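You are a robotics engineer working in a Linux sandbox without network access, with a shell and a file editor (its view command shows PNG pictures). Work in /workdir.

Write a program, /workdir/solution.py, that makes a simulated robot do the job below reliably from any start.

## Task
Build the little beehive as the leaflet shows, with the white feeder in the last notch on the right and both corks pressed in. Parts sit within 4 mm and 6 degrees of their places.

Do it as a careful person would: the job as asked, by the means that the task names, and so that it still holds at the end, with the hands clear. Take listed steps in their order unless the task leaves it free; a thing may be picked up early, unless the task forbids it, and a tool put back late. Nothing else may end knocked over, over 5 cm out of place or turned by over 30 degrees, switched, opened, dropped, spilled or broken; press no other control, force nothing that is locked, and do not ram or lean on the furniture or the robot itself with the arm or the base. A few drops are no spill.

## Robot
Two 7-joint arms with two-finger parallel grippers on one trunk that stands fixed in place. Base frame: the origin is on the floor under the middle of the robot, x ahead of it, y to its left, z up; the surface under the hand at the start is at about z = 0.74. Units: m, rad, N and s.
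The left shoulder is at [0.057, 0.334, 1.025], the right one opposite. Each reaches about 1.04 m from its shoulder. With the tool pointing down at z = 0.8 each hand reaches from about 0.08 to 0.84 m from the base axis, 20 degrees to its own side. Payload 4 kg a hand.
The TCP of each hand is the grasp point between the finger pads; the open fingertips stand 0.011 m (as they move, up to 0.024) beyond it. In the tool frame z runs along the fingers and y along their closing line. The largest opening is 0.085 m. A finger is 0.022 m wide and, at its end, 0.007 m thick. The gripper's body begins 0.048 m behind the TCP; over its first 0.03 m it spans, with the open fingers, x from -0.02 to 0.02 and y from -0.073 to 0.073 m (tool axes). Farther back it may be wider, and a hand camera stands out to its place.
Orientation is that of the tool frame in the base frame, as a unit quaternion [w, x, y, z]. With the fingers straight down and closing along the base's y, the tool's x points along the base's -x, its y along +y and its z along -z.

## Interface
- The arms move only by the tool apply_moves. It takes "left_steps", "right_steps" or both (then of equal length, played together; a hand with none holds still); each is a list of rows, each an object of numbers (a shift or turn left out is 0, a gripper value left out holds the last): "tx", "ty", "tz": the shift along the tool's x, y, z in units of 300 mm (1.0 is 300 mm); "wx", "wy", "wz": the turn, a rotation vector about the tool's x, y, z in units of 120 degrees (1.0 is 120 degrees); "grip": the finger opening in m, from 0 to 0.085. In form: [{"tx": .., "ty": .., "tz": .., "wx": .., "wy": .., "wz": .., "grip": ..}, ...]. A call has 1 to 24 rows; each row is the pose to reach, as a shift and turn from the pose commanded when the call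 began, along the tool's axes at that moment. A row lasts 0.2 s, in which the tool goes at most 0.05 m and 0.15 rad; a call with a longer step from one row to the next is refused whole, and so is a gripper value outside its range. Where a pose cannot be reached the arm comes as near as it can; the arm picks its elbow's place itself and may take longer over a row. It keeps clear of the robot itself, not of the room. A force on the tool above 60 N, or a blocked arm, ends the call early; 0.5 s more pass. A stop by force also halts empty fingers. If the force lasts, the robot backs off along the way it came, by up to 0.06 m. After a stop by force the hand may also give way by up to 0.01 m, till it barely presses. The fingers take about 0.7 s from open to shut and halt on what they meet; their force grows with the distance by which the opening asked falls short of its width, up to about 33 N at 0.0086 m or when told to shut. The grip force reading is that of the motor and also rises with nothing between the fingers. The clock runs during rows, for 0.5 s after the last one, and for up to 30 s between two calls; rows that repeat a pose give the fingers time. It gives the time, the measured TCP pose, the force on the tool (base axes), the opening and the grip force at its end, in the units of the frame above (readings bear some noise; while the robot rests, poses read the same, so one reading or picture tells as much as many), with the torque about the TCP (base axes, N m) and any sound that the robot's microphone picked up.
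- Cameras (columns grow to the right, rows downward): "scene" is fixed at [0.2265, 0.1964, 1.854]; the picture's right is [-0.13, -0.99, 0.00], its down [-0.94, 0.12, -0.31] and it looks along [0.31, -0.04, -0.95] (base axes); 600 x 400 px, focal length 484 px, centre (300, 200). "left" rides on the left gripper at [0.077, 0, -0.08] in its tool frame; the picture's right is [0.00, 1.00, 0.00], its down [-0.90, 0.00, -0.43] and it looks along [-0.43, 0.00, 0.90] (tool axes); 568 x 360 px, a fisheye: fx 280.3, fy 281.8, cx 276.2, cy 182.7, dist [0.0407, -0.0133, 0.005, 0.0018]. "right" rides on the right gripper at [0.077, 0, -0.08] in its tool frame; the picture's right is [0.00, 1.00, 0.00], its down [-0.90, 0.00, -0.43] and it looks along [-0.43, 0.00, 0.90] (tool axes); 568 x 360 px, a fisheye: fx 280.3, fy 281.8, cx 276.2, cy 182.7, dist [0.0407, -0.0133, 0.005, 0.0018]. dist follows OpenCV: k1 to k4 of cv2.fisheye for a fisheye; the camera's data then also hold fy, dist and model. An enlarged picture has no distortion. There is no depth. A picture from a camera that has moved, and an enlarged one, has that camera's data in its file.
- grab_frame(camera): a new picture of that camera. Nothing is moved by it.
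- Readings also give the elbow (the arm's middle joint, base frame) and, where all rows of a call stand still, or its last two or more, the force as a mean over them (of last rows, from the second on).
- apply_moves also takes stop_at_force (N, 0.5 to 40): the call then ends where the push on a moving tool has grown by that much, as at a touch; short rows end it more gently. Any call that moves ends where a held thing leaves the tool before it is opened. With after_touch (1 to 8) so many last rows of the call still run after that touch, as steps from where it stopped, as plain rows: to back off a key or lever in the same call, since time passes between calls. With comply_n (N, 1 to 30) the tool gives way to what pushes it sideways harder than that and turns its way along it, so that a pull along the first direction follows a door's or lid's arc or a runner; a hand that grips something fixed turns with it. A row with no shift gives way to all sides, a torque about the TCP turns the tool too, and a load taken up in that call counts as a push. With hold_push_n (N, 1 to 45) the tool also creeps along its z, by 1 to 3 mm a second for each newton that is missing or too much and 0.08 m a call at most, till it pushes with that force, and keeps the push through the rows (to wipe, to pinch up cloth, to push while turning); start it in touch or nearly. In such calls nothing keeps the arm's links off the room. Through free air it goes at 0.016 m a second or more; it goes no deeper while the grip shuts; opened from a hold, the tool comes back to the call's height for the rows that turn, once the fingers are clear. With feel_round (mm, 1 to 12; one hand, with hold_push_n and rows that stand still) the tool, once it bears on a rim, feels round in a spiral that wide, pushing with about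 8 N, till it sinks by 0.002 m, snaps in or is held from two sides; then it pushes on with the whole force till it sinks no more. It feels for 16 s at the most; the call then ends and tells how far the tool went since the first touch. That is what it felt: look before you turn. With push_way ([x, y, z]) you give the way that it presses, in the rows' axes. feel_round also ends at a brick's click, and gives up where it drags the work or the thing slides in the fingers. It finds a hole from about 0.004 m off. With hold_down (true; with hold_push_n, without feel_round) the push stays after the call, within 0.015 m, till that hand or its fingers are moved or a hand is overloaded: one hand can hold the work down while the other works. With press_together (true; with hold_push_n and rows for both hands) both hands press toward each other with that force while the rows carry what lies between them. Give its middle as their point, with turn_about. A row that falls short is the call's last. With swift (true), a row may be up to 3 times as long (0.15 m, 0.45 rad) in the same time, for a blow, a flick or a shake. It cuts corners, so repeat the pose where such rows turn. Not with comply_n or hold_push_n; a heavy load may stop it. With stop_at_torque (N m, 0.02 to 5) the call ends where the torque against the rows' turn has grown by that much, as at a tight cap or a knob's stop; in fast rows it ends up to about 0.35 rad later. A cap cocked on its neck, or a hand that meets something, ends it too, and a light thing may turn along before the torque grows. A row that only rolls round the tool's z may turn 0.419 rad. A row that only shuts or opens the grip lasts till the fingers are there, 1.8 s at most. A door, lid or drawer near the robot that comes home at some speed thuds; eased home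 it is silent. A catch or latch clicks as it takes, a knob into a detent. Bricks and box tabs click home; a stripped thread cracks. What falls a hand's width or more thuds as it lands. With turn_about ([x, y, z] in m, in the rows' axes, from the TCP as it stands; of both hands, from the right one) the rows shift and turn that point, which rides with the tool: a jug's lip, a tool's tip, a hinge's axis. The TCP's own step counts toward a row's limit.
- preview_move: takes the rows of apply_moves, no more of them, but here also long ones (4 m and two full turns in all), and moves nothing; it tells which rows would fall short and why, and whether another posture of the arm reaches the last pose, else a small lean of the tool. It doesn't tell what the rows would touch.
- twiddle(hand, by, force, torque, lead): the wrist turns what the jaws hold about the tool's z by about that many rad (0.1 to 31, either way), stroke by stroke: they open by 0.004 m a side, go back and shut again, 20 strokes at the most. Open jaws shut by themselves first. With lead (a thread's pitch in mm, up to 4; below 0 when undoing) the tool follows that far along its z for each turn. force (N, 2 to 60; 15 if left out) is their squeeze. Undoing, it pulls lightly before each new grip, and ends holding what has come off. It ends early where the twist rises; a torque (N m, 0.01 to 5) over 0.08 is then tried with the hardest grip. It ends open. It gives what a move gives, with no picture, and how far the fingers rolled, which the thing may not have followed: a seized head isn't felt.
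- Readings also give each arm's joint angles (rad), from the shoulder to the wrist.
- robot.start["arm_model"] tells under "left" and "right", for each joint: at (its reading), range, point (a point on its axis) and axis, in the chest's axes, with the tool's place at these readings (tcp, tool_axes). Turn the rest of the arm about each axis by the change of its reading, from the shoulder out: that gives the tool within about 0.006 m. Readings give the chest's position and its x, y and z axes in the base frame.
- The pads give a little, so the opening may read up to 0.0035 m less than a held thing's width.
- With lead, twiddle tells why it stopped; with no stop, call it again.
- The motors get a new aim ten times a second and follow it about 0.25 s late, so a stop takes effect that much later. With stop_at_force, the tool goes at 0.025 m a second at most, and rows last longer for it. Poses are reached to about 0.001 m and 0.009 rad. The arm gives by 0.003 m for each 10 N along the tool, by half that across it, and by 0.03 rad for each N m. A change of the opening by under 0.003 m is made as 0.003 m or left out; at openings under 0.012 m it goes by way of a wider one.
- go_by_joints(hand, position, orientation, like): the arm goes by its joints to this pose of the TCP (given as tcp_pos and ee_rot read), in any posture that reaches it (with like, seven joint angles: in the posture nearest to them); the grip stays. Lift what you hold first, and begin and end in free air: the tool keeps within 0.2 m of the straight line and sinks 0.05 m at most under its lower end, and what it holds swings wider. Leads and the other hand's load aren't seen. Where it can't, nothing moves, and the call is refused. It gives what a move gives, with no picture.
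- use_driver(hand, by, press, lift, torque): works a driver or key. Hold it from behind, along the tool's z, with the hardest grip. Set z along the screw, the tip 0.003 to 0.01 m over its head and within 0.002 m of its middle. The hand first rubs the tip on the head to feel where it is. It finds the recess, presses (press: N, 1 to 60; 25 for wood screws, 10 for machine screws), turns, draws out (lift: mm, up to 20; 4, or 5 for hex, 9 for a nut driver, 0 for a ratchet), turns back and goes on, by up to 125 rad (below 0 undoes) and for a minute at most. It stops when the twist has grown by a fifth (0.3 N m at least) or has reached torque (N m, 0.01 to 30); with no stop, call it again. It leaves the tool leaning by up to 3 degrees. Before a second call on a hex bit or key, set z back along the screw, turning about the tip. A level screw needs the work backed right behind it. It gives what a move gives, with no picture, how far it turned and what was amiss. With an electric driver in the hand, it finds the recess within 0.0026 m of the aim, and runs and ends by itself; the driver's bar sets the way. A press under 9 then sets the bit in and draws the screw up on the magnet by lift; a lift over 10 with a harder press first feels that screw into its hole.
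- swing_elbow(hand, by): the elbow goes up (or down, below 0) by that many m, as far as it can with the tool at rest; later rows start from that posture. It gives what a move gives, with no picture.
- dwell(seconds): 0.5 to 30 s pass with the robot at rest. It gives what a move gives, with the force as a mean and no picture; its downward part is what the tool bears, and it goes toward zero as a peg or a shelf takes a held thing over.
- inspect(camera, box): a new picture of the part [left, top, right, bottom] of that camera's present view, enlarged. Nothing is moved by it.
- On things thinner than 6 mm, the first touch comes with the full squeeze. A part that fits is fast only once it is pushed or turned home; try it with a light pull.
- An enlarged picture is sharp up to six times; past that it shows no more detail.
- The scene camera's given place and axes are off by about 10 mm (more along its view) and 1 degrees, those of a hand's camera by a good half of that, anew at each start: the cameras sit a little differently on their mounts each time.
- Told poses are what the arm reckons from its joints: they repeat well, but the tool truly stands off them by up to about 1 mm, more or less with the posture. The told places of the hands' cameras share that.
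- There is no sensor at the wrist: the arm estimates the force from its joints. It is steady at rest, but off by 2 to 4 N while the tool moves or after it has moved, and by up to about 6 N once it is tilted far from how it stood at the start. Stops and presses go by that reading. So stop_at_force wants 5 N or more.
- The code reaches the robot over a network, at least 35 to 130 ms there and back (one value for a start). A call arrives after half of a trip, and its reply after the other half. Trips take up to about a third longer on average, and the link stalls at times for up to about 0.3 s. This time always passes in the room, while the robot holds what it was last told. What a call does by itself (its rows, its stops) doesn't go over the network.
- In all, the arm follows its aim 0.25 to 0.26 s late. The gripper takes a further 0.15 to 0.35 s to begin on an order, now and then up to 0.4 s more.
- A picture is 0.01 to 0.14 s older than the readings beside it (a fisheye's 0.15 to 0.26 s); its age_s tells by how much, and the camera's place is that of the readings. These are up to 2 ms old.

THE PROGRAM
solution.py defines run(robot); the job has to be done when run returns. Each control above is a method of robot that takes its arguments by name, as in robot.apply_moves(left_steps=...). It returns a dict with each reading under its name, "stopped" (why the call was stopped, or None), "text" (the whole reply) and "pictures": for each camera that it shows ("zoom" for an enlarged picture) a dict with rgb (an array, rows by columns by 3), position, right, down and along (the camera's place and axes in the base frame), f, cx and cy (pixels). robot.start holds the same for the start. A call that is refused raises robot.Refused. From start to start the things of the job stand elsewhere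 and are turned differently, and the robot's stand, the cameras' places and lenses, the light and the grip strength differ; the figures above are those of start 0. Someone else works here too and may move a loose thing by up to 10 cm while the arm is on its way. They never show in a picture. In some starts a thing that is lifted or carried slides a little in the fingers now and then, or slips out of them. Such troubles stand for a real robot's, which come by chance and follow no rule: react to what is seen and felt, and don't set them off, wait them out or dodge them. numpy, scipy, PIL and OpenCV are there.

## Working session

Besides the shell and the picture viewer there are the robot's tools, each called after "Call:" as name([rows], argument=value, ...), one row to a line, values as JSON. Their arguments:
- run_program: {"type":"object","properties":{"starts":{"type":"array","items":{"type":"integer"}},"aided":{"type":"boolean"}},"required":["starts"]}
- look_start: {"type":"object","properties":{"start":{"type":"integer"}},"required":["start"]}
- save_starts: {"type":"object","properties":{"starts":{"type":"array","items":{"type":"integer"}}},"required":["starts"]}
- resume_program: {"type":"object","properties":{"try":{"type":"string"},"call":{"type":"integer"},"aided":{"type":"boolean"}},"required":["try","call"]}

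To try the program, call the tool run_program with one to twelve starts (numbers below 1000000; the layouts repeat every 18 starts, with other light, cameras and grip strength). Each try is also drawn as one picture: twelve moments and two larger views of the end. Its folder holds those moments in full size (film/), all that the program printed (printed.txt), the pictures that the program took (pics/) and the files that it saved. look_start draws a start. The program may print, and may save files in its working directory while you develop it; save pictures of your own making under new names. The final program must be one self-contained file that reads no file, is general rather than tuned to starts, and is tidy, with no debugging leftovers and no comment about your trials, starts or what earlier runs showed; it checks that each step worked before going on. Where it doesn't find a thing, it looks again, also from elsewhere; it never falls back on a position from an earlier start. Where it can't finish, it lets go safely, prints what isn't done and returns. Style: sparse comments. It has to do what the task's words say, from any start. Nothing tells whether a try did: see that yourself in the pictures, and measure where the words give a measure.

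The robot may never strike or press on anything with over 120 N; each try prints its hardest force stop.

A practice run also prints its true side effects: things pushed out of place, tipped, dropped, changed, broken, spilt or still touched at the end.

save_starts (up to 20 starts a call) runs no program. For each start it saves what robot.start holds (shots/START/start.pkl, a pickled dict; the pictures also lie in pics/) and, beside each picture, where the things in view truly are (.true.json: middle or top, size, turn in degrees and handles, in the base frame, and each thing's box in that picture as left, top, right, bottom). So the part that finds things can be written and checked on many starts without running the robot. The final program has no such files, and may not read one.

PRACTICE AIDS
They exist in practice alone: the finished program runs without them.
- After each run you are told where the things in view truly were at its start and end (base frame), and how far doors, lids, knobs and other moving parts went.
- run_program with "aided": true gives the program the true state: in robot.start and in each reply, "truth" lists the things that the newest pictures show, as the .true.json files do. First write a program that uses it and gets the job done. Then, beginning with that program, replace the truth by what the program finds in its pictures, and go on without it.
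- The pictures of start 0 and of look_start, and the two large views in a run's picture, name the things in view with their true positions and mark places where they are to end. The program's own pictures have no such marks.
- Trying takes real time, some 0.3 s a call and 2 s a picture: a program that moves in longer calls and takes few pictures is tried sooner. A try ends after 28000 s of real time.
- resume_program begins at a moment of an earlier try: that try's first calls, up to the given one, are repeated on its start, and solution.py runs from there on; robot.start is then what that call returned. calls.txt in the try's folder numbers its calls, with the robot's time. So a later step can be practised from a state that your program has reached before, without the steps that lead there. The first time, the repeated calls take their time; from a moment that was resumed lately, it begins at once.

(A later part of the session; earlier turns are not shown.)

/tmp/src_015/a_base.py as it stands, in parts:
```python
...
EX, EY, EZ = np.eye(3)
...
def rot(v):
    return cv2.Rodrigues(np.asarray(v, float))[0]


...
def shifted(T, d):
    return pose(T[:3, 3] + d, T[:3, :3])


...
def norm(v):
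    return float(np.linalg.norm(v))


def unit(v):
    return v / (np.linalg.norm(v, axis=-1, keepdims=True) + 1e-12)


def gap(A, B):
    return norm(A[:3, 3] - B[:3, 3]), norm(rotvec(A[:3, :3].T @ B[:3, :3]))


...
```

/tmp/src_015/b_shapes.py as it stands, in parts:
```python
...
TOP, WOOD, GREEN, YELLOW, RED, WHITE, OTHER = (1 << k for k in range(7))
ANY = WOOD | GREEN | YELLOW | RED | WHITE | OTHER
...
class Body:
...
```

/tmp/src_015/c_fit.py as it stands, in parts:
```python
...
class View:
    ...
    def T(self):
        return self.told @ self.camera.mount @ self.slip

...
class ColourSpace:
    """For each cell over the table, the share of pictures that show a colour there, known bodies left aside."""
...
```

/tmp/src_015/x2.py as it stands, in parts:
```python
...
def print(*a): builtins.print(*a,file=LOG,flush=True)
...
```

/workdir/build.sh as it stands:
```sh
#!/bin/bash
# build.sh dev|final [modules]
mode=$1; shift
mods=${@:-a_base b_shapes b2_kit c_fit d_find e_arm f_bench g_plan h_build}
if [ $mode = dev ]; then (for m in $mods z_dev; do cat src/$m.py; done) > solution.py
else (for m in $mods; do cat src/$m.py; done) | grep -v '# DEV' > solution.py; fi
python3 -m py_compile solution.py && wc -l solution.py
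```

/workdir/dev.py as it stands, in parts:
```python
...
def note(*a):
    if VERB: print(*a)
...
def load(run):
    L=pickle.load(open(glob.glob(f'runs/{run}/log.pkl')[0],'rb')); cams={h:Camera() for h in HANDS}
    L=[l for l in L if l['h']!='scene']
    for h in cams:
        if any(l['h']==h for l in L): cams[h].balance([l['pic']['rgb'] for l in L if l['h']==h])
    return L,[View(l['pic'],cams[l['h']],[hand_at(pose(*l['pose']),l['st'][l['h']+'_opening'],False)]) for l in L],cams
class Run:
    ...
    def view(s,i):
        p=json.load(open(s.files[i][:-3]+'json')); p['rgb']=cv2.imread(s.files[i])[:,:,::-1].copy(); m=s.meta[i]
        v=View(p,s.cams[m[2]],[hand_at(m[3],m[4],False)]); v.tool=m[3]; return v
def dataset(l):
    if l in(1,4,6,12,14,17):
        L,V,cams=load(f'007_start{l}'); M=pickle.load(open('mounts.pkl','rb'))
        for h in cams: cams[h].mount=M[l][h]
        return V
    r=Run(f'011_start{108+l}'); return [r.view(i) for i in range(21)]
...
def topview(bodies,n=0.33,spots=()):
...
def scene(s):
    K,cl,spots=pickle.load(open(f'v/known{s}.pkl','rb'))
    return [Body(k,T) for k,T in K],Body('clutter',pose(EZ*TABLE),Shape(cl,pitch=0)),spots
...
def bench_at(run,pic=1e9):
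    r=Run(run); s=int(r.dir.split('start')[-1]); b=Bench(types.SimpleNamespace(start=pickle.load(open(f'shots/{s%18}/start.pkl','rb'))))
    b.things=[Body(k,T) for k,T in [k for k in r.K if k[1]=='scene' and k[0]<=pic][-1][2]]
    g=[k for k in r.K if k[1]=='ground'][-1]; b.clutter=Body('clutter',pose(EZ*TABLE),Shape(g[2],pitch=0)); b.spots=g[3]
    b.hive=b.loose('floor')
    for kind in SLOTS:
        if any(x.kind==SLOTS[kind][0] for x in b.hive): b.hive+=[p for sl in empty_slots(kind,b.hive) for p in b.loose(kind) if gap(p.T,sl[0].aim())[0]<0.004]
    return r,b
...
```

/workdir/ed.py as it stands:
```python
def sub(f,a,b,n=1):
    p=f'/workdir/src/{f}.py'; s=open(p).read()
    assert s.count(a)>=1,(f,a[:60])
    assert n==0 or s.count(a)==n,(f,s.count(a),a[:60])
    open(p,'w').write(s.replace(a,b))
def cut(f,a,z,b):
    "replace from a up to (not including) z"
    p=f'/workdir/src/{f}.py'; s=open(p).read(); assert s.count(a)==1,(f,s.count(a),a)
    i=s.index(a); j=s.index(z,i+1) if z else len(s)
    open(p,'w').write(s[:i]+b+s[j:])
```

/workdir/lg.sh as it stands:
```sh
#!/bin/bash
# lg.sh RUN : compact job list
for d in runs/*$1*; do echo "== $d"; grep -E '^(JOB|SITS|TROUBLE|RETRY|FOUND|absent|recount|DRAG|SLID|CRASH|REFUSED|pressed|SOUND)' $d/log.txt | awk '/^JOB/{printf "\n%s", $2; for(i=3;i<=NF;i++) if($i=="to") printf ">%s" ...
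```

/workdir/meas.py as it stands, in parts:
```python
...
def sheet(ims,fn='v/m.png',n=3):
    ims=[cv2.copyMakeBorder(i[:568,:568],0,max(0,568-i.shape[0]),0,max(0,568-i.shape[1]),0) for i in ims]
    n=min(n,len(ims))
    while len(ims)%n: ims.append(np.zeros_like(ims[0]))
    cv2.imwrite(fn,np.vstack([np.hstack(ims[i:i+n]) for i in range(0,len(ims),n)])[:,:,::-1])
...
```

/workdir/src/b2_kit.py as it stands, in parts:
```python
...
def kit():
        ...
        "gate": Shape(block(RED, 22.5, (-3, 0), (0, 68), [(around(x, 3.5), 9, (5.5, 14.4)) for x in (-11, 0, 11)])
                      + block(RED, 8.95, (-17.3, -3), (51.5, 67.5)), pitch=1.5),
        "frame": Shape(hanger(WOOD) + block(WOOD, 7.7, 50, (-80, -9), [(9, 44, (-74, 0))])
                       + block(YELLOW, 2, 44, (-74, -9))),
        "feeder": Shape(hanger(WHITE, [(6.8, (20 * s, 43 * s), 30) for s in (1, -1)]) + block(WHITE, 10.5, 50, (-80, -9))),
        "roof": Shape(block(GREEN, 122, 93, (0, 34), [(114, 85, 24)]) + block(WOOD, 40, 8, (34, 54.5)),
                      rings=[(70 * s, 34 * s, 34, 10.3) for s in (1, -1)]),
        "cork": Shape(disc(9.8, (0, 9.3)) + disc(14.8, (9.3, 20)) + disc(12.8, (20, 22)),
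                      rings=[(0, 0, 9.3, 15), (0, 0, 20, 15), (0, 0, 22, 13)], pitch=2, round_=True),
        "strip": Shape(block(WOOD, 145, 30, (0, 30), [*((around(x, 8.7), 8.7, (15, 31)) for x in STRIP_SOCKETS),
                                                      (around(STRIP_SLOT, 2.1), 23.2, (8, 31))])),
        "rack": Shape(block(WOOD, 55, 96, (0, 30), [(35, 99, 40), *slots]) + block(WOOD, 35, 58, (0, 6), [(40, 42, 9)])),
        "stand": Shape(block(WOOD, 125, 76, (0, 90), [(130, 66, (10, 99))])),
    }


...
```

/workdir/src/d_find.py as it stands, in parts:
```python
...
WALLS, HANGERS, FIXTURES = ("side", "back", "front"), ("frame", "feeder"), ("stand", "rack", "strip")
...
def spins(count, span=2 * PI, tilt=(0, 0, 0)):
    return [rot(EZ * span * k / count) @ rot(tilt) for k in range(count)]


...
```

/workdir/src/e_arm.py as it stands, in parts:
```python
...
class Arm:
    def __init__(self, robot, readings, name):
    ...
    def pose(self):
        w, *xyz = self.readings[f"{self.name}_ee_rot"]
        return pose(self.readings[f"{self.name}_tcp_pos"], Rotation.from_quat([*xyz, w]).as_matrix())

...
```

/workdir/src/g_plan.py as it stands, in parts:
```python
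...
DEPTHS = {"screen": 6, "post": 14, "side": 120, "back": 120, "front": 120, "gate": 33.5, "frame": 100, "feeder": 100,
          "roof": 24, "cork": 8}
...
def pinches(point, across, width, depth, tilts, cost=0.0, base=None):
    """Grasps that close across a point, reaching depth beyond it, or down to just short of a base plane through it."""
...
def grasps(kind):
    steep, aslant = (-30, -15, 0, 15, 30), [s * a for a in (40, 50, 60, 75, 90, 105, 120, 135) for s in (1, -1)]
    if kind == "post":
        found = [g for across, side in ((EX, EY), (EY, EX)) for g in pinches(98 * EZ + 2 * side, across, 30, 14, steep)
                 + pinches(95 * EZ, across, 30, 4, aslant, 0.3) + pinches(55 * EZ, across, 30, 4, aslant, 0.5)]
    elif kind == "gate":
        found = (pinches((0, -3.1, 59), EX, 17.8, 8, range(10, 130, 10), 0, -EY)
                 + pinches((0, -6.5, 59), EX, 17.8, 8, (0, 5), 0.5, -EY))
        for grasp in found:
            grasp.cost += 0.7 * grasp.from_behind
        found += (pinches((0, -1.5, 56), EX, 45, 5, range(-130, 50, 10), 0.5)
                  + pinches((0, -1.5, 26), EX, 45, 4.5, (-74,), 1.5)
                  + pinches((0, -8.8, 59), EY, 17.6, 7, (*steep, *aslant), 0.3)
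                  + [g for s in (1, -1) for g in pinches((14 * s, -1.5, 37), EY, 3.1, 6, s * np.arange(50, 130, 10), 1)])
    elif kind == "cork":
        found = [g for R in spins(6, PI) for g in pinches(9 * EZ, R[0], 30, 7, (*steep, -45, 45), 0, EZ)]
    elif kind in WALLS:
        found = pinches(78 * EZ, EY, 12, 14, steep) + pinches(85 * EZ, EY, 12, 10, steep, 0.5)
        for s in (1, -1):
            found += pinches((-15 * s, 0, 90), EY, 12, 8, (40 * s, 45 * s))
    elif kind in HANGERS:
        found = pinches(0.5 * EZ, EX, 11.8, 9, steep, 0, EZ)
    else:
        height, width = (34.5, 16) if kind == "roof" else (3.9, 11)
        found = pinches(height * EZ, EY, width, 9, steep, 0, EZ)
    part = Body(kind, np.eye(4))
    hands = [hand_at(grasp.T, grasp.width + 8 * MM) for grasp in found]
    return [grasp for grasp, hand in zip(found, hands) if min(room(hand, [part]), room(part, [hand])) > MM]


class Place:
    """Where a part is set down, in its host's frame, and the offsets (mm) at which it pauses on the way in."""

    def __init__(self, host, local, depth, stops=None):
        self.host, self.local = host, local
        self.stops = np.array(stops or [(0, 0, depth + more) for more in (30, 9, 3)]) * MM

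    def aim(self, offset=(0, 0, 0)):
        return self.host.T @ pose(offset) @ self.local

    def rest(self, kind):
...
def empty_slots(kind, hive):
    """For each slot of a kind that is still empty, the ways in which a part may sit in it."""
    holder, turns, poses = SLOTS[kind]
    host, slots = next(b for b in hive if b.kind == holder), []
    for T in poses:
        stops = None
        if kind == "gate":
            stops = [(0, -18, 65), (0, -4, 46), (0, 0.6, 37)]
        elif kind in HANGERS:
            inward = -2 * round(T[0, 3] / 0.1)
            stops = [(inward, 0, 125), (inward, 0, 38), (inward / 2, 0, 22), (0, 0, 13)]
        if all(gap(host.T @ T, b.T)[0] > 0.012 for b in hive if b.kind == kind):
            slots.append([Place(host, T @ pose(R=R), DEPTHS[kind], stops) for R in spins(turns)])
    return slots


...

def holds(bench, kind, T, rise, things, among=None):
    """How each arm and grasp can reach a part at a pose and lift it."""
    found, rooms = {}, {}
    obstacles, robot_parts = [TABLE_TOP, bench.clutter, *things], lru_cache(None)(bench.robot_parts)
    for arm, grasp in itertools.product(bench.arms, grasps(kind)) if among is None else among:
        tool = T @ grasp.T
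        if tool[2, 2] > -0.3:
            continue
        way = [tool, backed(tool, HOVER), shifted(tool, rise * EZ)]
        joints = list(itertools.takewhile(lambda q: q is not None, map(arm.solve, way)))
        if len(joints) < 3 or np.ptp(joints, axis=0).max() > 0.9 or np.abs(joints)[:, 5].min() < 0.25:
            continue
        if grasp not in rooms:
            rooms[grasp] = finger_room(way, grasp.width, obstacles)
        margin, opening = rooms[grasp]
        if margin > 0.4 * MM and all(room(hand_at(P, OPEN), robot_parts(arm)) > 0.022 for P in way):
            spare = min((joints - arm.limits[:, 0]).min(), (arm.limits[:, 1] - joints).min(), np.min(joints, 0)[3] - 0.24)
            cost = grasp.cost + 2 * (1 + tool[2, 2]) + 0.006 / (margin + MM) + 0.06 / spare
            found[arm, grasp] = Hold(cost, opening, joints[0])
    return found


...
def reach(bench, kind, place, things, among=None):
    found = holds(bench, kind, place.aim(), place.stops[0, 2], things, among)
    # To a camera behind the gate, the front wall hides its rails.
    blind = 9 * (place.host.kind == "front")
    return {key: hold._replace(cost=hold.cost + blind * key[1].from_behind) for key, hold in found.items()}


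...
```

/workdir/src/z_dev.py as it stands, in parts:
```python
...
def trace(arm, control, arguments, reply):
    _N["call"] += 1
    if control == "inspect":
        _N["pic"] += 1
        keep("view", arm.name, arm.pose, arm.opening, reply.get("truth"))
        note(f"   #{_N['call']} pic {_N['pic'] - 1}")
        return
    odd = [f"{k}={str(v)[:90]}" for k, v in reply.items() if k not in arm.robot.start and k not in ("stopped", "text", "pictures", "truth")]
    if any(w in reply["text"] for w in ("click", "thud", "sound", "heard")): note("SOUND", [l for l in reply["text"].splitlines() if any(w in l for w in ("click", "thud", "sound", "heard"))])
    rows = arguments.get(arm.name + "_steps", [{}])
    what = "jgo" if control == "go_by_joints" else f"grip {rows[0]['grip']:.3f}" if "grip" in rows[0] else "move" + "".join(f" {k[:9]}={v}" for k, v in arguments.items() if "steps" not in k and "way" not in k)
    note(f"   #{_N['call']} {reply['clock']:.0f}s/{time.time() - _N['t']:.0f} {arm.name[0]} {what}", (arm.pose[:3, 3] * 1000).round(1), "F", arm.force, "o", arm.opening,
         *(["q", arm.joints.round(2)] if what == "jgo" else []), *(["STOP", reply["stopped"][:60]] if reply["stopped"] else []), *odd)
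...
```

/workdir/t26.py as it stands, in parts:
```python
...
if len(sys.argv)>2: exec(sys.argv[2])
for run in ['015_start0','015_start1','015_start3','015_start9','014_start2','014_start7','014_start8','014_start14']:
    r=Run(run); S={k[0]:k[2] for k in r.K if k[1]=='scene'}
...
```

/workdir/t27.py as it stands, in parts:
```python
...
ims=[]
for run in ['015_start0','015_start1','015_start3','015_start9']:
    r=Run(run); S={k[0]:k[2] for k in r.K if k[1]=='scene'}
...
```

```bash
cd /workdir && python3 - <<'E'
from ed import *
sub('g_plan','''    def __init__(self, host, local, depth, stops=None):
        self.host, self.local = host, local
''','''    def __init__(self, host, local, depth, stops=None, lean=np.zeros(3)):
        self.host, self.local, self.lean = host, local, lean
''')
sub('g_plan','''        return self.host.T @ pose(offset) @ self.local
''','''        T = self.host.T @ pose(offset) @ self.local
        return pose(T[:3, 3], rot(self.lean * max(0, 1 + (offset[2] - self.stops[0, 2]) / 0.06)) @ T[:3, :3])
''')
sub('g_plan','''        if all(gap(host.T @ T, b.T)[0] > 0.012 for b in hive if b.kind == kind):
            slots.append([Place(host, T @ pose(R=R), DEPTHS[kind], stops) for R in spins(turns)])
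''','''        # Over a far slot, a flat part leans toward the robot, or the wrist would be out of reach.
        along, point = (host.T @ T)[:3, :2] @ [kind in WALLS, kind in HANGERS], (host.T @ T)[:3, 3] * [1, 1, 0]
        lean = along * (along @ np.cross(unit(point), EZ)) * np.interp(norm(point), (0.66, 0.72), (0, 0.07))
        if all(gap(host.T @ T, b.T)[0] > 0.012 for b in hive if b.kind == kind):
            slots.append([Place(host, T @ pose(R=R), DEPTHS[kind], stops, lean) for R in spins(turns)])
''')
sub('g_plan','def holds(bench, kind, T, rise, things, among=None):','def holds(bench, kind, T, rise, things, among=None, top=None):')
sub('g_plan','shifted(tool, rise * EZ)]','shifted(tool, rise * EZ) if top is None else top @ grasp.T]')
sub('g_plan','place.stops[0, 2], things, among)','0, things, among, place.aim(place.stops[0]))')
sub('g_plan','''found = pinches(78 * EZ, EY, 12, 14, steep) + pinches(85 * EZ, EY, 12, 10, steep, 0.5)''','''found = [g for z, depth, cost in ((78, 14, 0), (60, 14, 0.3), (85, 10, 0.5))
                 for g in pinches(z * EZ, EY, 12, depth, steep, cost)]''')
E
./build.sh dev; (V=1 timeout 560 python3 t15.py 4 17 5 6 7 8 > /tmp/m1.txt 2>&1 & V=1 timeout 560 python3 t15.py 10 11 13 14 15 1 > /tmp/m2.txt 2>&1; wait); grep -h -v -E 'JOB (post|frame|side|back|front|feeder|screen|roof|cork).* to (floor|roof)|not pressed' /tmp/m1.txt /tmp/m2.txt | cut -c1-300
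```

```text
1949 solution.py
JOB post [0.903 0.348 0.756] to table left 8.8 0.03 [30. 30.]
JOB gate [0.413 0.192 0.743] to rack right 5.8 0.045 [24. 35.]
JOB gate [0.47  0.305 0.774] to front left 3.0 0.0178 [35. 10.]
4 879 46 {}
JOB gate [0.532 0.107 0.743] to table right 7.6 0.045 [7. 6.]
JOB gate [0.452 0.114 0.744] to strip left 5.4 0.045 [34. 40.]
JOB gate [0.679 0.119 0.782] to front right 2.4 0.0178 [20. 20.]
17 888 68 {}
JOB gate [ 0.717 -0.002  0.743] to table left 9.1 0.045 [16. 16.]
JOB post [0.741 0.263 0.755] to table left 5.5 0.03 [15. 15.]
JOB gate [0.708 0.082 0.744] to rack left 5.8 0.045 [24. 35.]
JOB gate [0.453 0.186 0.774] to front right 2.7 0.0178 [35. 10.]
5 910 65 {}
JOB post [0.552 0.319 0.77 ] to strip left 4.9 0.03 [13. 60.]
JOB gate [0.536 0.27  0.744] to strip left 5.3 0.045 [24. 50.]
JOB gate [0.686 0.1   0.782] to front right 2.1 0.0178 [20. 20.]
6 910 73 {}
JOB gate [0.762 0.465 0.744] to rack left 5.8 0.045 [33. 25.]
JOB gate [0.518 0.298 0.775] to front right 2.8 0.0178 [35. 10.]
7 808 58 {}
JOB gate [0.407 0.416 0.744] to rack left 5.9 0.045 [34. 25.]
JOB gate [0.515 0.219 0.775] to front right 2.3 0.0178 [45. 20.]
8 871 51 {}
JOB gate [0.488 0.2   0.743] to table right 8.1 0.045 [6. 6.]
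JOB gate [0.452 0.21  0.744] to rack left 6.4 0.045 [44. 15.]
JOB gate [0.458 0.408 0.774] to front left 2.9 0.0178 [35. 10.]
10 875 64 {}
JOB gate [0.758 0.191 0.744] to table left 8.3 0.045 [6. 6.]
JOB gate [0.356 0.05  0.744] to rack right 6.0 0.045 [34. 25.]
JOB gate [0.391 0.364 0.775] to front left 2.7 0.0178 [45. 20.]
11 852 85 {}
JOB gate [0.643 0.122 0.744] to strip left 7.1 0.045 [14. 60.]
JOB gate [0.535 0.225 0.782] to front left 3.7 0.0178 [5. 5.]
13 867 64 {}
JOB gate [0.659 0.57  0.744] to strip left 5.8 0.045 [33. 40.]
JOB gate [0.575 0.289 0.782] to front left 2.6 0.0178 [10. 10.]
14 833 58 {}
JOB post [0.759 0.51  0.755] to table left 5.5 0.03 [15. 15.]
JOB gate [0.797 0.041 0.744] to rack right 6.2 0.045 [24. 35.]
JOB gate [0.475 0.22  0.775] to front left 3.3 0.0178 [35. 10.]
SHORT left [0.502 0.217 1.021] [ 0.202  0.864 -0.009  0.783 -0.067  2.042 -0.126]
15 910 60 {}
JOB gate [0.727 0.163 0.744] to strip left 5.1 0.045 [34. 40.]
JOB post [0.555 0.478 0.755] to table left 6.9 0.03 [15. 15.]
JOB post [0.548 0.594 0.755] to strip left 4.5 0.03 [30. 60.]
JOB gate [0.64  0.331 0.782] to front left 2.0 0.0178 [20. 20.]
1 886 70 {}
```

Call:
run_program(starts=[0,4,12,16], aided=true)

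```text
start 0: the program ran to its end; ended at 404 s after 169 calls; force stops 0; side effects: none; picture: runs/017_start0/film.png
truly, at the start (base frame, m): hive floor middle [0.605, 0.081, 0.753], turned -179.0 degrees; floor screen middle [0.426, 0.102, 0.748], turned -97.0 degrees; corner post middle [0.571, 0.518, 0.807], turned -38.0 degrees; corner post middle [0.378, 0.358, 0.807], turned -165.0 degrees; corner post middle [0.735, 0.544, 0.807], turned 83.0 degrees; corner post middle [0.482, 0.496, 0.807], turned -48.0 degrees; hive front middle [0.454, 0.357, 0.796], turned -95.0 degrees; hive back middle [0.607, 0.345, 0.796], turned -95.0 degrees; hive side middle [0.507, 0.353, 0.796], turned -95.0 degrees; hive side middle [0.557, 0.349, 0.796], turned -95.0 degrees; entrance gate middle [0.656, -0.062, 0.749], turned 88.0 degrees; comb frame middle [0.461, -0.131, 0.804], turned -90.0 degrees; comb frame middle [0.461, -0.171, 0.804], turned -90.0 degrees; comb frame middle [0.461, -0.211, 0.804], turned -90.0 degrees; comb frame middle [0.461, -0.251, 0.804], turned -90.0 degrees; comb frame middle [0.46, -0.291, 0.804], turned -90.0 degrees
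truly, at the end (base frame, m): hive floor middle [0.605, 0.081, 0.753], turned -179.0 degrees; floor screen middle [0.606, 0.062, 0.768], turned -179.0 degrees; corner post middle [0.571, 0.518, 0.807], turned -38.0 degrees; corner post middle [0.378, 0.358, 0.807], turned -165.0 degrees; corner post middle [0.735, 0.544, 0.807], turned 83.0 degrees; corner post middle [0.482, 0.496, 0.807], turned -48.0 degrees; hive front middle [0.454, 0.357, 0.796], turned -95.0 degrees; hive back middle [0.607, 0.345, 0.796], turned -95.0 degrees; hive side middle [0.507, 0.353, 0.796], turned -95.0 degrees; hive side middle [0.557, 0.349, 0.796], turned -95.0 degrees; entrance gate middle [0.685, 0.272, 0.779], turned 0.0 degrees; comb frame middle [0.461, -0.131, 0.804], turned -90.0 degrees; comb frame middle [0.461, -0.171, 0.804], turned -90.0 degrees; comb frame middle [0.461, -0.211, 0.804], turned -90.0 degrees; comb frame middle [0.461, -0.251, 0.804], turned -90.0 degrees; comb frame middle [0.46, -0.291, 0.804], turned -90.0 degrees
Stopped: no way was found to take the post. Not done: 4 x post, 2 x side, 1 x back, 1 x front, 1 x gate, 5 x frame, 1 x feeder, 1 x roof, 2 x cork, pressing the corks.

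start 4: the program ran to its end; ended at 1454 s after 773 calls; force stops 0; side effects: none; picture: runs/017_start4/film.png
truly, at the start (base frame, m): hive floor middle [0.669, 0.018, 0.753], turned -85.0 degrees; floor screen middle [0.471, 0.056, 0.748], turned -179.0 degrees; corner post middle [0.903, 0.347, 0.755], turned 39.0 degrees; corner post middle [0.532, 0.458, 0.807], turned -168.0 degrees; corner post middle [0.596, 0.203, 0.807], turned 106.0 degrees; corner post middle [0.676, 0.575, 0.807], turned 15.0 degrees; hive front middle [0.451, 0.349, 0.796], turned -91.0 degrees; hive back middle [0.605, 0.347, 0.796], turned -91.0 degrees; hive side middle [0.505, 0.349, 0.796], turned -91.0 degrees; hive side middle [0.555, 0.348, 0.796], turned -91.0 degrees; entrance gate middle [0.413, 0.191, 0.743], turned 49.0 degrees; comb frame middle [0.446, -0.128, 0.804], turned -88.0 degrees; comb frame middle [0.448, -0.168, 0.804], turned -88.0 degrees; comb frame middle [0.449, -0.208, 0.804], turned -88.0 degrees; comb frame middle [0.45, -0.248, 0.804], turned -88.0 degrees; comb frame middle [0.451, -0.288, 0.804], turned -88.0 degrees
truly, at the end (base frame, m): hive floor middle [0.67, 0.018, 0.753], turned -85.0 degrees; floor screen middle [0.688, 0.019, 0.768], turned -85.0 degrees; corner post middle [0.764, -0.072, 0.819], turned 95.0 degrees; corner post middle [0.612, 0.11, 0.819], turned -84.0 degrees; corner post middle [0.747, 0.121, 0.819], turned -175.0 degrees; corner post middle [0.628, -0.083, 0.819], turned 5.0 degrees; hive front middle [0.614, 0.014, 0.816], turned -85.0 degrees; hive back middle [0.759, 0.025, 0.816], turned -85.0 degrees; hive side middle [0.696, -0.081, 0.816], turned -175.0 degrees; hive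 side middle [0.679, 0.119, 0.816], turned -175.0 degrees; entrance gate middle [0.601, 0.012, 0.8], turned -85.0 degrees; comb frame middle [0.682, 0.089, 0.834], turned -85.0 degrees; comb frame middle [0.684, 0.062, 0.834], turned -85.0 degrees; comb frame middle [0.686, 0.033, 0.834], turned -85.0 degrees; comb frame middle [0.688, 0.006, 0.834], turned -86.0 degrees; comb frame middle [0.691, -0.022, 0.834], turned -85.0 degrees
The hive is built.

start 12: the program ran to its end; ended at 643 s after 395 calls; force stops 0; side effects: none; picture: runs/017_start12/film.png
truly, at the start (base frame, m): hive floor middle [0.513, -0.075, 0.753], turned -96.0 degrees; floor screen middle [0.313, 0.039, 0.748], turned -97.0 degrees; corner post middle [0.617, 0.459, 0.807], turned 109.0 degrees; corner post middle [0.653, 0.277, 0.807], turned 39.0 degrees; corner post middle [0.392, 0.325, 0.807], turned 52.0 degrees; corner post middle [0.487, 0.362, 0.807], turned -78.0 degrees; hive front middle [0.325, 0.217, 0.796], turned -94.0 degrees; hive back middle [0.478, 0.207, 0.796], turned -94.0 degrees; hive side middle [0.378, 0.213, 0.796], turned -94.0 degrees; hive side middle [0.428, 0.21, 0.796], turned -94.0 degrees; entrance gate middle [0.52, 0.182, 0.763], turned 73.0 degrees; comb frame middle [0.361, -0.294, 0.804], turned -86.0 degrees; comb frame middle [0.364, -0.334, 0.804], turned -86.0 degrees; comb frame middle [0.366, -0.374, 0.804], turned -86.0 degrees; comb frame middle [0.369, -0.414, 0.804], turned -86.0 degrees; comb frame middle [0.372, -0.454, 0.804], turned -86.0 degrees
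truly, at the end (base frame, m): hive floor middle [0.513, -0.075, 0.753], turned -96.0 degrees; floor screen middle [0.531, -0.077, 0.768], turned -95.0 degrees; corner post middle [0.608, 0.013, 0.819], turned 174.0 degrees; corner post middle [0.453, -0.166, 0.819], turned -5.0 degrees; corner post middle [0.589, -0.18, 0.819], turned 85.0 degrees; corner post middle [0.473, 0.027, 0.819], turned -96.0 degrees; hive front middle [0.457, -0.069, 0.816], turned -96.0 degrees; hive back middle [0.602, -0.083, 0.816], turned -96.0 degrees; hive side middle [0.521, -0.176, 0.816], turned 174.0 degrees; hive side middle [0.541, 0.023, 0.816], turned 174.0 degrees; entrance gate middle [0.516, 0.188, 0.749], turned 48.0 degrees; comb frame middle [0.361, -0.294, 0.804], turned -86.0 degrees; comb frame middle [0.364, -0.334, 0.804], turned -86.0 degrees; comb frame middle [0.366, -0.374, 0.804], turned -86.0 degrees; comb frame middle [0.369, -0.414, 0.804], turned -86.0 degrees; comb frame middle [0.372, -0.454, 0.804], turned -86.0 degrees
Stopped: no way was found to take the gate. Not done: 1 x gate, 5 x frame, 1 x feeder, 1 x roof, 2 x cork, pressing the corks.

start 16: the program ran to its end; ended at 1064 s after 551 calls; force stops 0; side effects: none; picture: runs/017_start16/film.png
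truly, at the start (base frame, m): hive floor middle [0.621, 0.107, 0.753], turned 87.0 degrees; floor screen middle [0.408, 0.117, 0.748], turned 47.0 degrees; corner post middle [0.544, 0.578, 0.807], turned 151.0 degrees; corner post middle [0.61, 0.605, 0.807], turned -68.0 degrees; corner post middle [0.719, 0.359, 0.807], turned -133.0 degrees; corner post middle [0.468, 0.485, 0.807], turned -101.0 degrees; hive front middle [0.395, 0.317, 0.796], turned -80.0 degrees; hive back middle [0.546, 0.343, 0.796], turned -80.0 degrees; hive side middle [0.447, 0.326, 0.796], turned -80.0 degrees; hive side middle [0.497, 0.335, 0.796], turned -80.0 degrees; entrance gate middle [0.704, 0.5, 0.743], turned -4.0 degrees; comb frame middle [0.409, -0.122, 0.804], turned -92.0 degrees; comb frame middle [0.408, -0.162, 0.804], turned -92.0 degrees; comb frame middle [0.406, -0.202, 0.804], turned -92.0 degrees; comb frame middle [0.404, -0.242, 0.804], turned -92.0 degrees; comb frame middle [0.402, -0.282, 0.804], turned -92.0 degrees
truly, at the end (base frame, m): hive floor middle [0.621, 0.107, 0.753], turned 87.0 degrees; floor screen middle [0.603, 0.108, 0.768], turned 87.0 degrees; corner post middle [0.665, 0.007, 0.819], turned 86.0 degrees; corner post middle [0.529, 0.015, 0.819], turned -4.0 degrees; corner post middle [0.677, 0.201, 0.819], turned 177.0 degrees; corner post middle [0.541, 0.209, 0.819], turned -93.0 degrees; hive front middle [0.677, 0.103, 0.816], turned 86.0 degrees; hive back middle [0.532, 0.112, 0.816], turned -94.0 degrees; hive side middle [0.609, 0.208, 0.816], turned -4.0 degrees; hive side middle [0.597, 0.008, 0.816], turned 176.0 degrees; entrance gate middle [0.744, 0.327, 0.743], turned 0.0 degrees; comb frame middle [0.409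, -0.122, 0.804], turned -92.0 degrees; comb frame middle [0.408, -0.162, 0.804], turned -92.0 degrees; comb frame middle [0.406, -0.202, 0.804], turned -92.0 degrees; comb frame middle [0.404, -0.242, 0.804], turned -92.0 degrees; comb frame middle [0.402, -0.282, 0.804], turned -92.0 degrees
Stopped: too many tries with the gate. Not done: 1 x gate, 5 x frame, 1 x feeder, 1 x roof, 2 x cork, pressing the corks.
```

```bash
cd /workdir; ./lg.sh 017_ | cut -c1-2500; grep -v '^   #' runs/017_start0/log.txt | head -40 | cut -c1-200
```

```text
== runs/017_start0
 | recount ['cork'] | recount ['cork'] | recount [] | FOUND roof 0.65 stand 0.00 frame 0.62 frame 0.62 frame 0.65 side 0.65 side 0.61 cork 0.49 [];gate>strip | SLID gate [-2.9  0.3  0.5] [-0.  -0.1 -0.1];screen ok(0.9,0.91)
== runs/017_start12
 | FOUND stand 0.00 front 0.66 side 0.61 [];gate>table | TROUBLE the fingers met something beside the gate;screen ok(0.1,0.92);post ok(0.7,0.63);post ok(1.5,0.84);post ok(1.2,0.79);post ok(0.9,0.87);side ok(1.2,0.83);side ok(1.2,0.86);back ok(0.3,0.84);front ok(1.0,0.91)
== runs/017_start16
 | FOUND stand 0.00 cork 0.49 [];screen ok(0.4,0.92);post | SLID post [-0.4  0.2  4. ] [-0.2  0.4  0. ] ok(0.9,0.84);post ok(0.9,0.85);post ok(0.4,0.85);post | SLID post [-0.7  0.4  3.4] [ 0.1 -0.3 -0.1] ok(0.8,0.87);side ok(0.8,0.87);side ok(2.0,0.85);back ok(1.1,0.86);front ok(1.1,0.88) | DRAG [0.025 0.    0.   ] | recount [] | DRAG [0.025 0.    0.   ] | recount [] | DRAG [ 0.022 -0.012  0.   ] | recount [] | DRAG [ 0.013 -0.022  0.   ] | recount [] | DRAG [ 0.    -0.025  0.   ] | recount [] | DRAG [ 0.    -0.025  0.   ] | recount [] | DRAG [ 0.    -0.025  0.   ] | recount [] | DRAG [ 0.    -0.025  0.   ] | recount [] | DRAG [ 0.    -0.025  0.   ] | recount [] | DRAG [ 0.    -0.025  0.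   ] | recount [] | DRAG [ 0.    -0.025  0.   ] | recount [] | DRAG [ 0.    -0.025  0.   ] | recount []
== runs/017_start4
 | FOUND stand 0.00 front 0.64 side 0.66 side 0.60 cork 0.64 [];screen ok(0.6,0.91);post ok(0.9,0.75);post ok(0.8,0.72);post ok(0.9,0.7);post>table | TROUBLE the post is not where it was | recount [];post>table;post ok(0.4,0.81);side ok(1.1,0.86);side | SLID side [2.  0.7 2.2] [0.  0.2 0.3] ok(0.3,0.87);back ok(0.6,0.86);front ok(1.3,0.85);gate>rack;gate>front ok(1.0,0.75);frame ok(0.4,0.91);frame ok(1.2,0.9);frame ok(0.9,0.91);frame ok(0.5,0.91);frame ok(1.0,0.91);feeder ok(0.6,0.88);roof ok(1.7,0.9);cork>roof ok(1.6,0.86);cork>roof ok(1.7,0.72) | pressed lightly [ 0.519 -0.006  1.607] [-1.6 -0.9  2.4] [-0.786 -0.297  0.385] | SOUND ['heard: snap'] | pressed True [1.019 0.294 1.007] [-3.1 -1.6  4.1] | pressed lightly [0.214 0.113 1.338] [ 1.1  2.  -0.6] [ 2.394 -0.362  0.326] | SOUND ['heard: snap'] | pressed True [1.114 0.113 0.038] [-1.5  1.7  1.6]
calibrated 4 3 [    4.    -10.9    -1.5     1.6     3.7     5.2   608.2    60.9 -3131.      0.1    -0.1    -0.5     3.6     2.2     0.5] 0.56
calibrated 4 1 [   -2.5     3.1    -1.7    -8.1     3.3     0.3   605.7    61.9 -3132.2    -0.1     0.      0.2    -1.1    -0.2    -0.4] 0.59
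search floor [0.78]
search roof [0.61, 0.65]
search screen [0.67]
search stand [0.56, 0.43, 0.45]
search front [0.63, 0.62, 0.69]
search rack []
search back [0.74]
search side [0.61, 0.65, 0.61, 0.59, 0.63, 0.37, 0.6]
search strip [0.69]
search gate [0.85]
search post [0.7, 0.76, 0.7, 0.38, 0.76]
search cork [0.71, 0.48, 0.25, 0.29, 0.23]
search rack [0.31, 0.31, 0.69]
search cork [0.46, 0.3, 0.29, 0.35]
recount ['cork']
search cork [0.46, 0.3, 0.29, 0.31]
recount ['cork']
search cork [0.49, 0.28, 0.3, 0.36]
recount []
FOUND roof 0.65 stand 0.00 frame 0.62 frame 0.62 frame 0.65 side 0.65 side 0.61 cork 0.49 []
JOB gate [ 0.657 -0.063  0.749] to strip right 5.9 0.0178 [30. 60.]
spot gate 0.88 [-0.1  0.7 -1.2] [0.1 0.4 0.1]
spot gate 0.85 [-0.5 -0.2 -0.2] [-0.5  0.1  0.1]
SLID gate [-2.9  0.3  0.5] [-0.  -0.1 -0.1]
   host 0.95 [-0.2 -1.2  0.2] [ 0.   0.3 -0.1]
   held 0.79 [ 0.4 -1.1 -2.8] [-0.1 -0.1  0. ] off [ 0.4 -0.2 49.5] [-0.  -0.5  0.1]
   host 0.95 [-1.1  0.6 -0.1] [-0. -0. -0.]
   held 0.83 [-0.  -0.3  1.5] [-0.3  0.  -0. ] off [ 0.8 -1.4 33.1] [-0.4  0.1  0.3]
   host 0.95 [ 0.1 -0.   0. ] [0. 0. 0.]
   held 0.82 [0.3 0.  0.3] [-0.  -0.1  0. ] off [-1.   0.2 29.8] [-0.2 -0.  -0.1]
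   host 0.93 [-0.1  0.  -0.3] [-0. -0.  0.]
   held 0.82 [-0.3 -1.  -0.6] [-0.7  0.1  0. ] off [ 0.3 -1.8 25.1] [-0.8  0.  -0.1]
   host 0.95 [0.2 0.1 0.2] [ 0.  0. -0.]
   held 0.85 [0.2 0.9 0.2] [ 0.6 -0.  -0. ] off [-0.   0.8 25.6] [ 0.7 -0.2 -0.1]
   host 0.95 [ 0.  -0.2 -0. ] [ 0. -0.  0.]
   held 0.83 [ 0.  -0.1 -0.2] [ 0.1 -0.  -0. ] off [-0.   0.5 25.6] [ 0.2 -0.1  0. ]
   host 0.94 [-0.1  0.1  0.2] [0. 0. 0.]
   held 0.8 [-0.   0.3 -0.1] [-0.  0. -0.] off [ 0.7  0.7 13.7] [ 0.2 -0.1 -0. ]
```

```bash
cd /workdir && grep -A3 -B12 SOUND runs/017_start4/log.txt | cut -c1-220 | head -40; grep '   down' runs/017_start4/log.txt | tr -d '\n' | sed 's/   down//g; s/\(\.[0-9]\)[0-9]*/\1/g'; cat > t29.py <<'E'
exec(open('dev.py').read())
ims=[]
for run in sys.argv[1:]:
    r,b=bench_at(run); ims.append(topview([b.clutter,*b.things],.4,b.spots))
sheet(ims)
E
timeout 100 python3 t29.py 017_start0 017_start12 017_start16
```

```text
   #748 1394s/1780 r move [721.  -50.  926.2] F [ 0.1 -1.1  2.9] o 0.0292 right joints allow a turn about the tool's z of=[3.665, -3.142]
   #749 1396s/1781 r grip 0.040 [721.  -50.  926.1] F [ 0.7 -0.6  2.4] o 0.0403 left_mean force=[0.54, -0.87, 0.09] right_mean force=[0.56, -0.72, 2.56] right joints allow a turn about the tool's z of=[3.665, -3.142]
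   #750 1398s/1783 r move stop_at_f=10 [714.4 -54.7 955.4] F [-2.2  1.6  1.3] o 0.0403 right joints allow a turn about the tool's z of=[3.665, -3.142]
   #751 1399s/1783 r move [ 701.2  -62.7 1013.5] F [-1.6 -1.1  2.6] o 0.0403 right joints allow a turn about the tool's z of=[3.491, -3.142]
   #752 1400s/1784 r grip 0.085 [ 701.2  -62.5 1013.1] F [-2.5 -2.1  2.7] o 0.0853 left_mean force=[0.58, -0.88, 0.05] right_mean force=[-2.45, -2.06, 2.61] right joints allow a turn about the tool's z of=[3.491, -3.142]
   #753 pic 229
SITS cork 1.7 0.72 1400.2 [-0.6 -0.2  1.6] [-0.  0. -0.]
   #754 pic 230
   #755 1405s/1791 r grip 0.000 [ 701.7  -62.5 1013.1] F [-1.7 -0.4  0.9] o 0.0 left_mean force=[0.64, -0.94, 0.03] right_mean force=[-1.97, -0.81, 1.29] right joints allow a turn about the tool's z of=[3.491, -3.142]
   #756 1406s/1791 r move [727.  -45.5 952.2] F [-0.4 -2.   1.8] o 0.0 right joints allow a turn about the tool's z of=[3.491, -3.142]
   #757 1410s/1796 r move stop_at_f=7.0 [727.2 -45.5 936.9] F [-1.6 -0.9  2.4] o 0.0 STOP stopped in row 21 (right hand): the force on the tool change right joints allow a turn about the tool's z of=[3.491, -3.142] stopp
pressed lightly [ 0.519 -0.006  1.607] [-1.6 -0.9  2.4] [-0.786 -0.297  0.385]
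SOUND ['heard: snap']
   #758 1414s/1803 r move stop_at_f=32.0 [727.7 -45.2 936.3] F [-3.1 -1.6  4.1] o 0.0 STOP stopped in row 16 (right hand): the force on the tool change right joints allow a turn about the tool's z of=[3.665, -3.142] hear
pressed True [1.019 0.294 1.007] [-3.1 -1.6  4.1]
   #759 1416s/1804 r move [ 703.6  -61.8 1009.5] F [-1.2  0.8  0.7] o 0.0 right joints allow a turn about the tool's z of=[3.491, -3.142]
   #760 1417s/1805 r grip 0.085 [ 703.4  -61.9 1009.5] F [-1.5  1.   1.1] o 0.0853 left_mean force=[-0.76, 2.62, -1.58] right_mean force=[-1.58, 1.02, 1.07] right joints allow a turn about the tool's z of=[3.491, -3.142]
   #761 1423s/1812 r jgo [ 533.1 -542.4 1081.6] F [0.5 0.7 2.3] o 0.0853 q [-0.44  0.4  -0.    1.24 -0.02  1.37  0.24]
   #762 1426s/1813 r jgo [ 158.9 -625.7 1096.3] F [ 0.8 -0.8 -1. ] o 0.0853 q [-1.11 -0.01  0.14  1.71  0.    1.44  0.23]
   #763 1430s/1815 l jgo [ 509.9  528.4 1089. ] F [-1.3  2.7 -0.9] o 0.0853 q [-0.38  0.44  0.05  1.16  0.    1.55 -0.14]
   #764 1434s/1817 l jgo [ 646.3   87.  1011.9] F [ 0.2  2.9 -1.8] o 0.0853 q [ 0.4   0.87  0.03  0.63 -0.02  1.64 -0.98]
   #765 pic 231
   #766 1436s/1819 l grip 0.000 [ 646.2   87.1 1012.4] F [-1.   0.5 -1. ] o 0.0 left_mean force=[-0.57, 1.2, -1.51] right_mean force=[0.13, -1.37, 1.34] left joints allow a turn about the tool's z of=[4.189, -2.269]
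   #767 1437s/1820 l move [648.3  87.4 950.8] F [-0.5  1.4 -0.6] o 0.0 left joints allow a turn about the tool's z of=[4.363, -2.269]
   #768 1442s/1824 l move stop_at_f=7.0 [648.7  87.1 935.3] F [ 1.1  2.  -0.6] o 0.0 STOP stopped in row 22 (left hand): the force on the tool changed left joints allow a turn about the tool's z of=[4.363, -2.269] stoppe
pressed lightly [0.214 0.113 1.338] [ 1.1  2.  -0.6] [ 2.394 -0.362  0.326]
SOUND ['heard: snap']
   #769 1445s/1830 l move stop_at_f=32.0 [649.6  87.1 934. ] F [-1.5  1.7  1.6] o 0.0 STOP stopped in row 15 (left hand): the force on the tool changed left joints allow a turn about the tool's z of=[4.363, -2.269] heard
pressed True [1.114 0.113 0.038] [-1.5  1.7  1.6]
   #770 1446s/1832 l move [ 646.4   88.  1011.8] F [ 0.2  0.7 -1.2] o 0.0 left joints allow a turn about the tool's z of=[4.189, -2.269]
 1.0 -0.8 -0.9 -1.0 -0.9 -0.9 -0.2 -2.8 -0.5 -0.8 -0.2 -0.3 0.4 0.6 0.6 0.1 -0.0 0.2 -1.5 2.3 1.6
```

View /workdir/v/m.png

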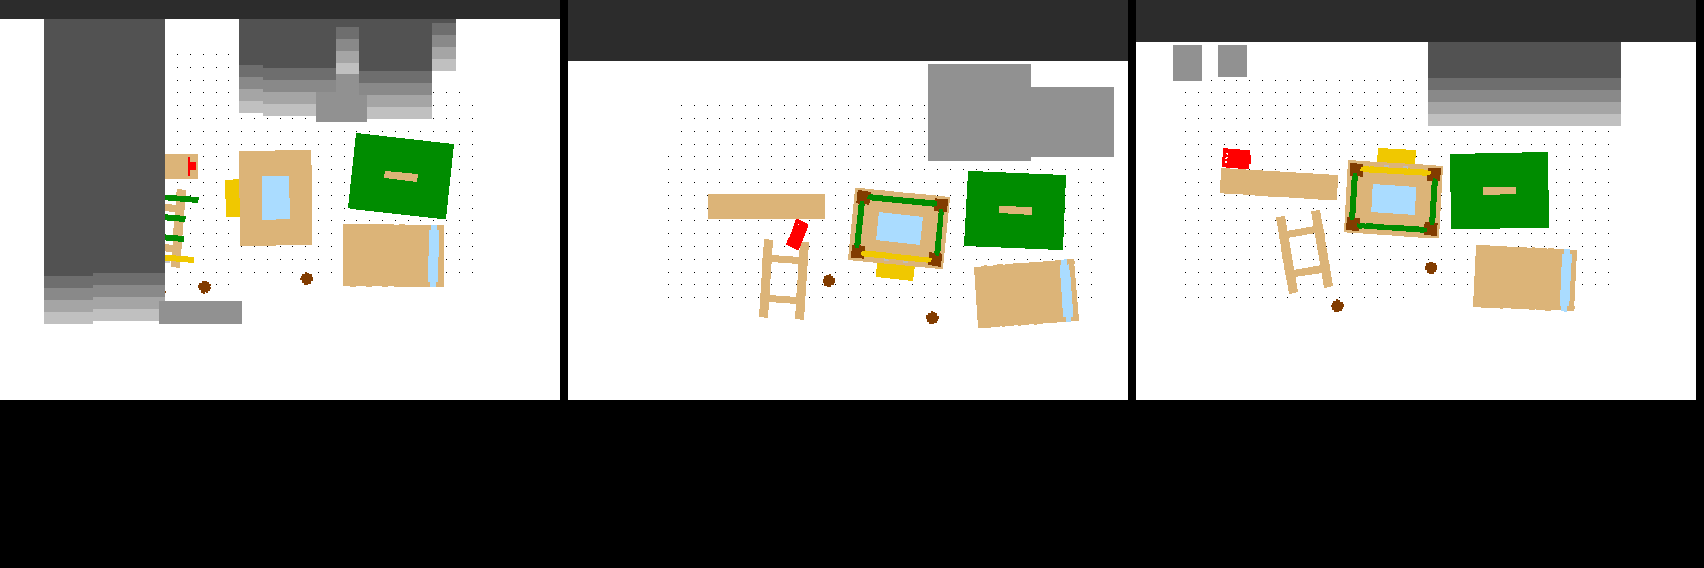

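```bash
cd /workdir && python3 - <<'E'
from ed import *
sub('z_dev','''if k not in arm.robot.start and k not in ("stopped", "text", "pictures", "truth")]''','''if "reach" in k]''')
cut('z_dev','    if any(w in reply["text"]','    rows =','''    if reply.get("heard"): note("SOUND", repr(reply["heard"]))
''')
sub('b2_kit','rings=[(0, 0, 9.3, 15), (0, 0, 20, 15), (0, 0, 22, 13)]','rings=[(0, 0, 9.6, 15), (0, 0, 20.3, 15)]')
E
cat > t30.py <<'E'
exec(open('dev.py').read())
ims=[]; D={}
def data():
    for run in ('017_start0','017_start12','017_start16','017_start4','015_start1','015_start3','015_start9','014_start2','014_start7','014_start8','014_start14'):
        r=Run(run); n=[k for k in r.K if k[1]=='ground'][0][0]+1
        yield run,[r.view(i) for i in range(n)],[Body(k,T) for k,T in [k for k in r.K if k[1]=='scene'][0][2]]
    for s in (5,10,11,13,15): yield str(s),dataset(s),scene(s)[0]
for run,V,K in data():
    sp=ColourSpace(V,K,{TOP,ANY},.008); D[run]=(sp.share,sp.inland,[(b.kind,b.T) for b in K])
    solid=((sp.share[TOP]<.1)&(sp.share[ANY]>.5)); h=np.cumprod(solid,0).sum(0)
    im=np.dstack([sp.share[TOP][0]*255,h*11,(sp.inland>0)*120]).astype(np.uint8)
    ims.append(cv2.resize(im.transpose(1,0,2)[::-1,::-1],None,fx=2.2,fy=2.2,interpolation=0)); cv2.putText(ims[-1],run,(5,280),0,.6,(255,255,255),2)
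pickle.dump(D,open('/tmp/ground.pkl','wb'))
cv2.imwrite('v/m.png',np.vstack([np.hstack(ims[i:i+4]) for i in range(0,16,4)])[:,:,::-1])
E
timeout 300 python3 t30.py; python3 -c "
import json
for t in json.load(open('/workdir/shots/12/pics/000_scene.true.json'))['things'][-8:]: print(t['name'],t.get('centre'),t.get('size'),t.get('yaw'))"
```

```text
hive side [0.378, 0.213, 0.796] [0.119, 0.012, 0.1] -94.0
hive side [0.428, 0.21, 0.796] [0.119, 0.012, 0.1] -94.0
entrance gate [0.52, 0.182, 0.763] [0.045, 0.018, 0.068] 73.0
comb frame [0.361, -0.294, 0.804] [0.022, 0.154, 0.097] -86.0
comb frame [0.364, -0.334, 0.804] [0.022, 0.154, 0.097] -86.0
comb frame [0.366, -0.374, 0.804] [0.022, 0.154, 0.097] -86.0
comb frame [0.369, -0.414, 0.804] [0.022, 0.154, 0.097] -86.0
comb frame [0.372, -0.454, 0.804] [0.022, 0.154, 0.097] -86.0
```

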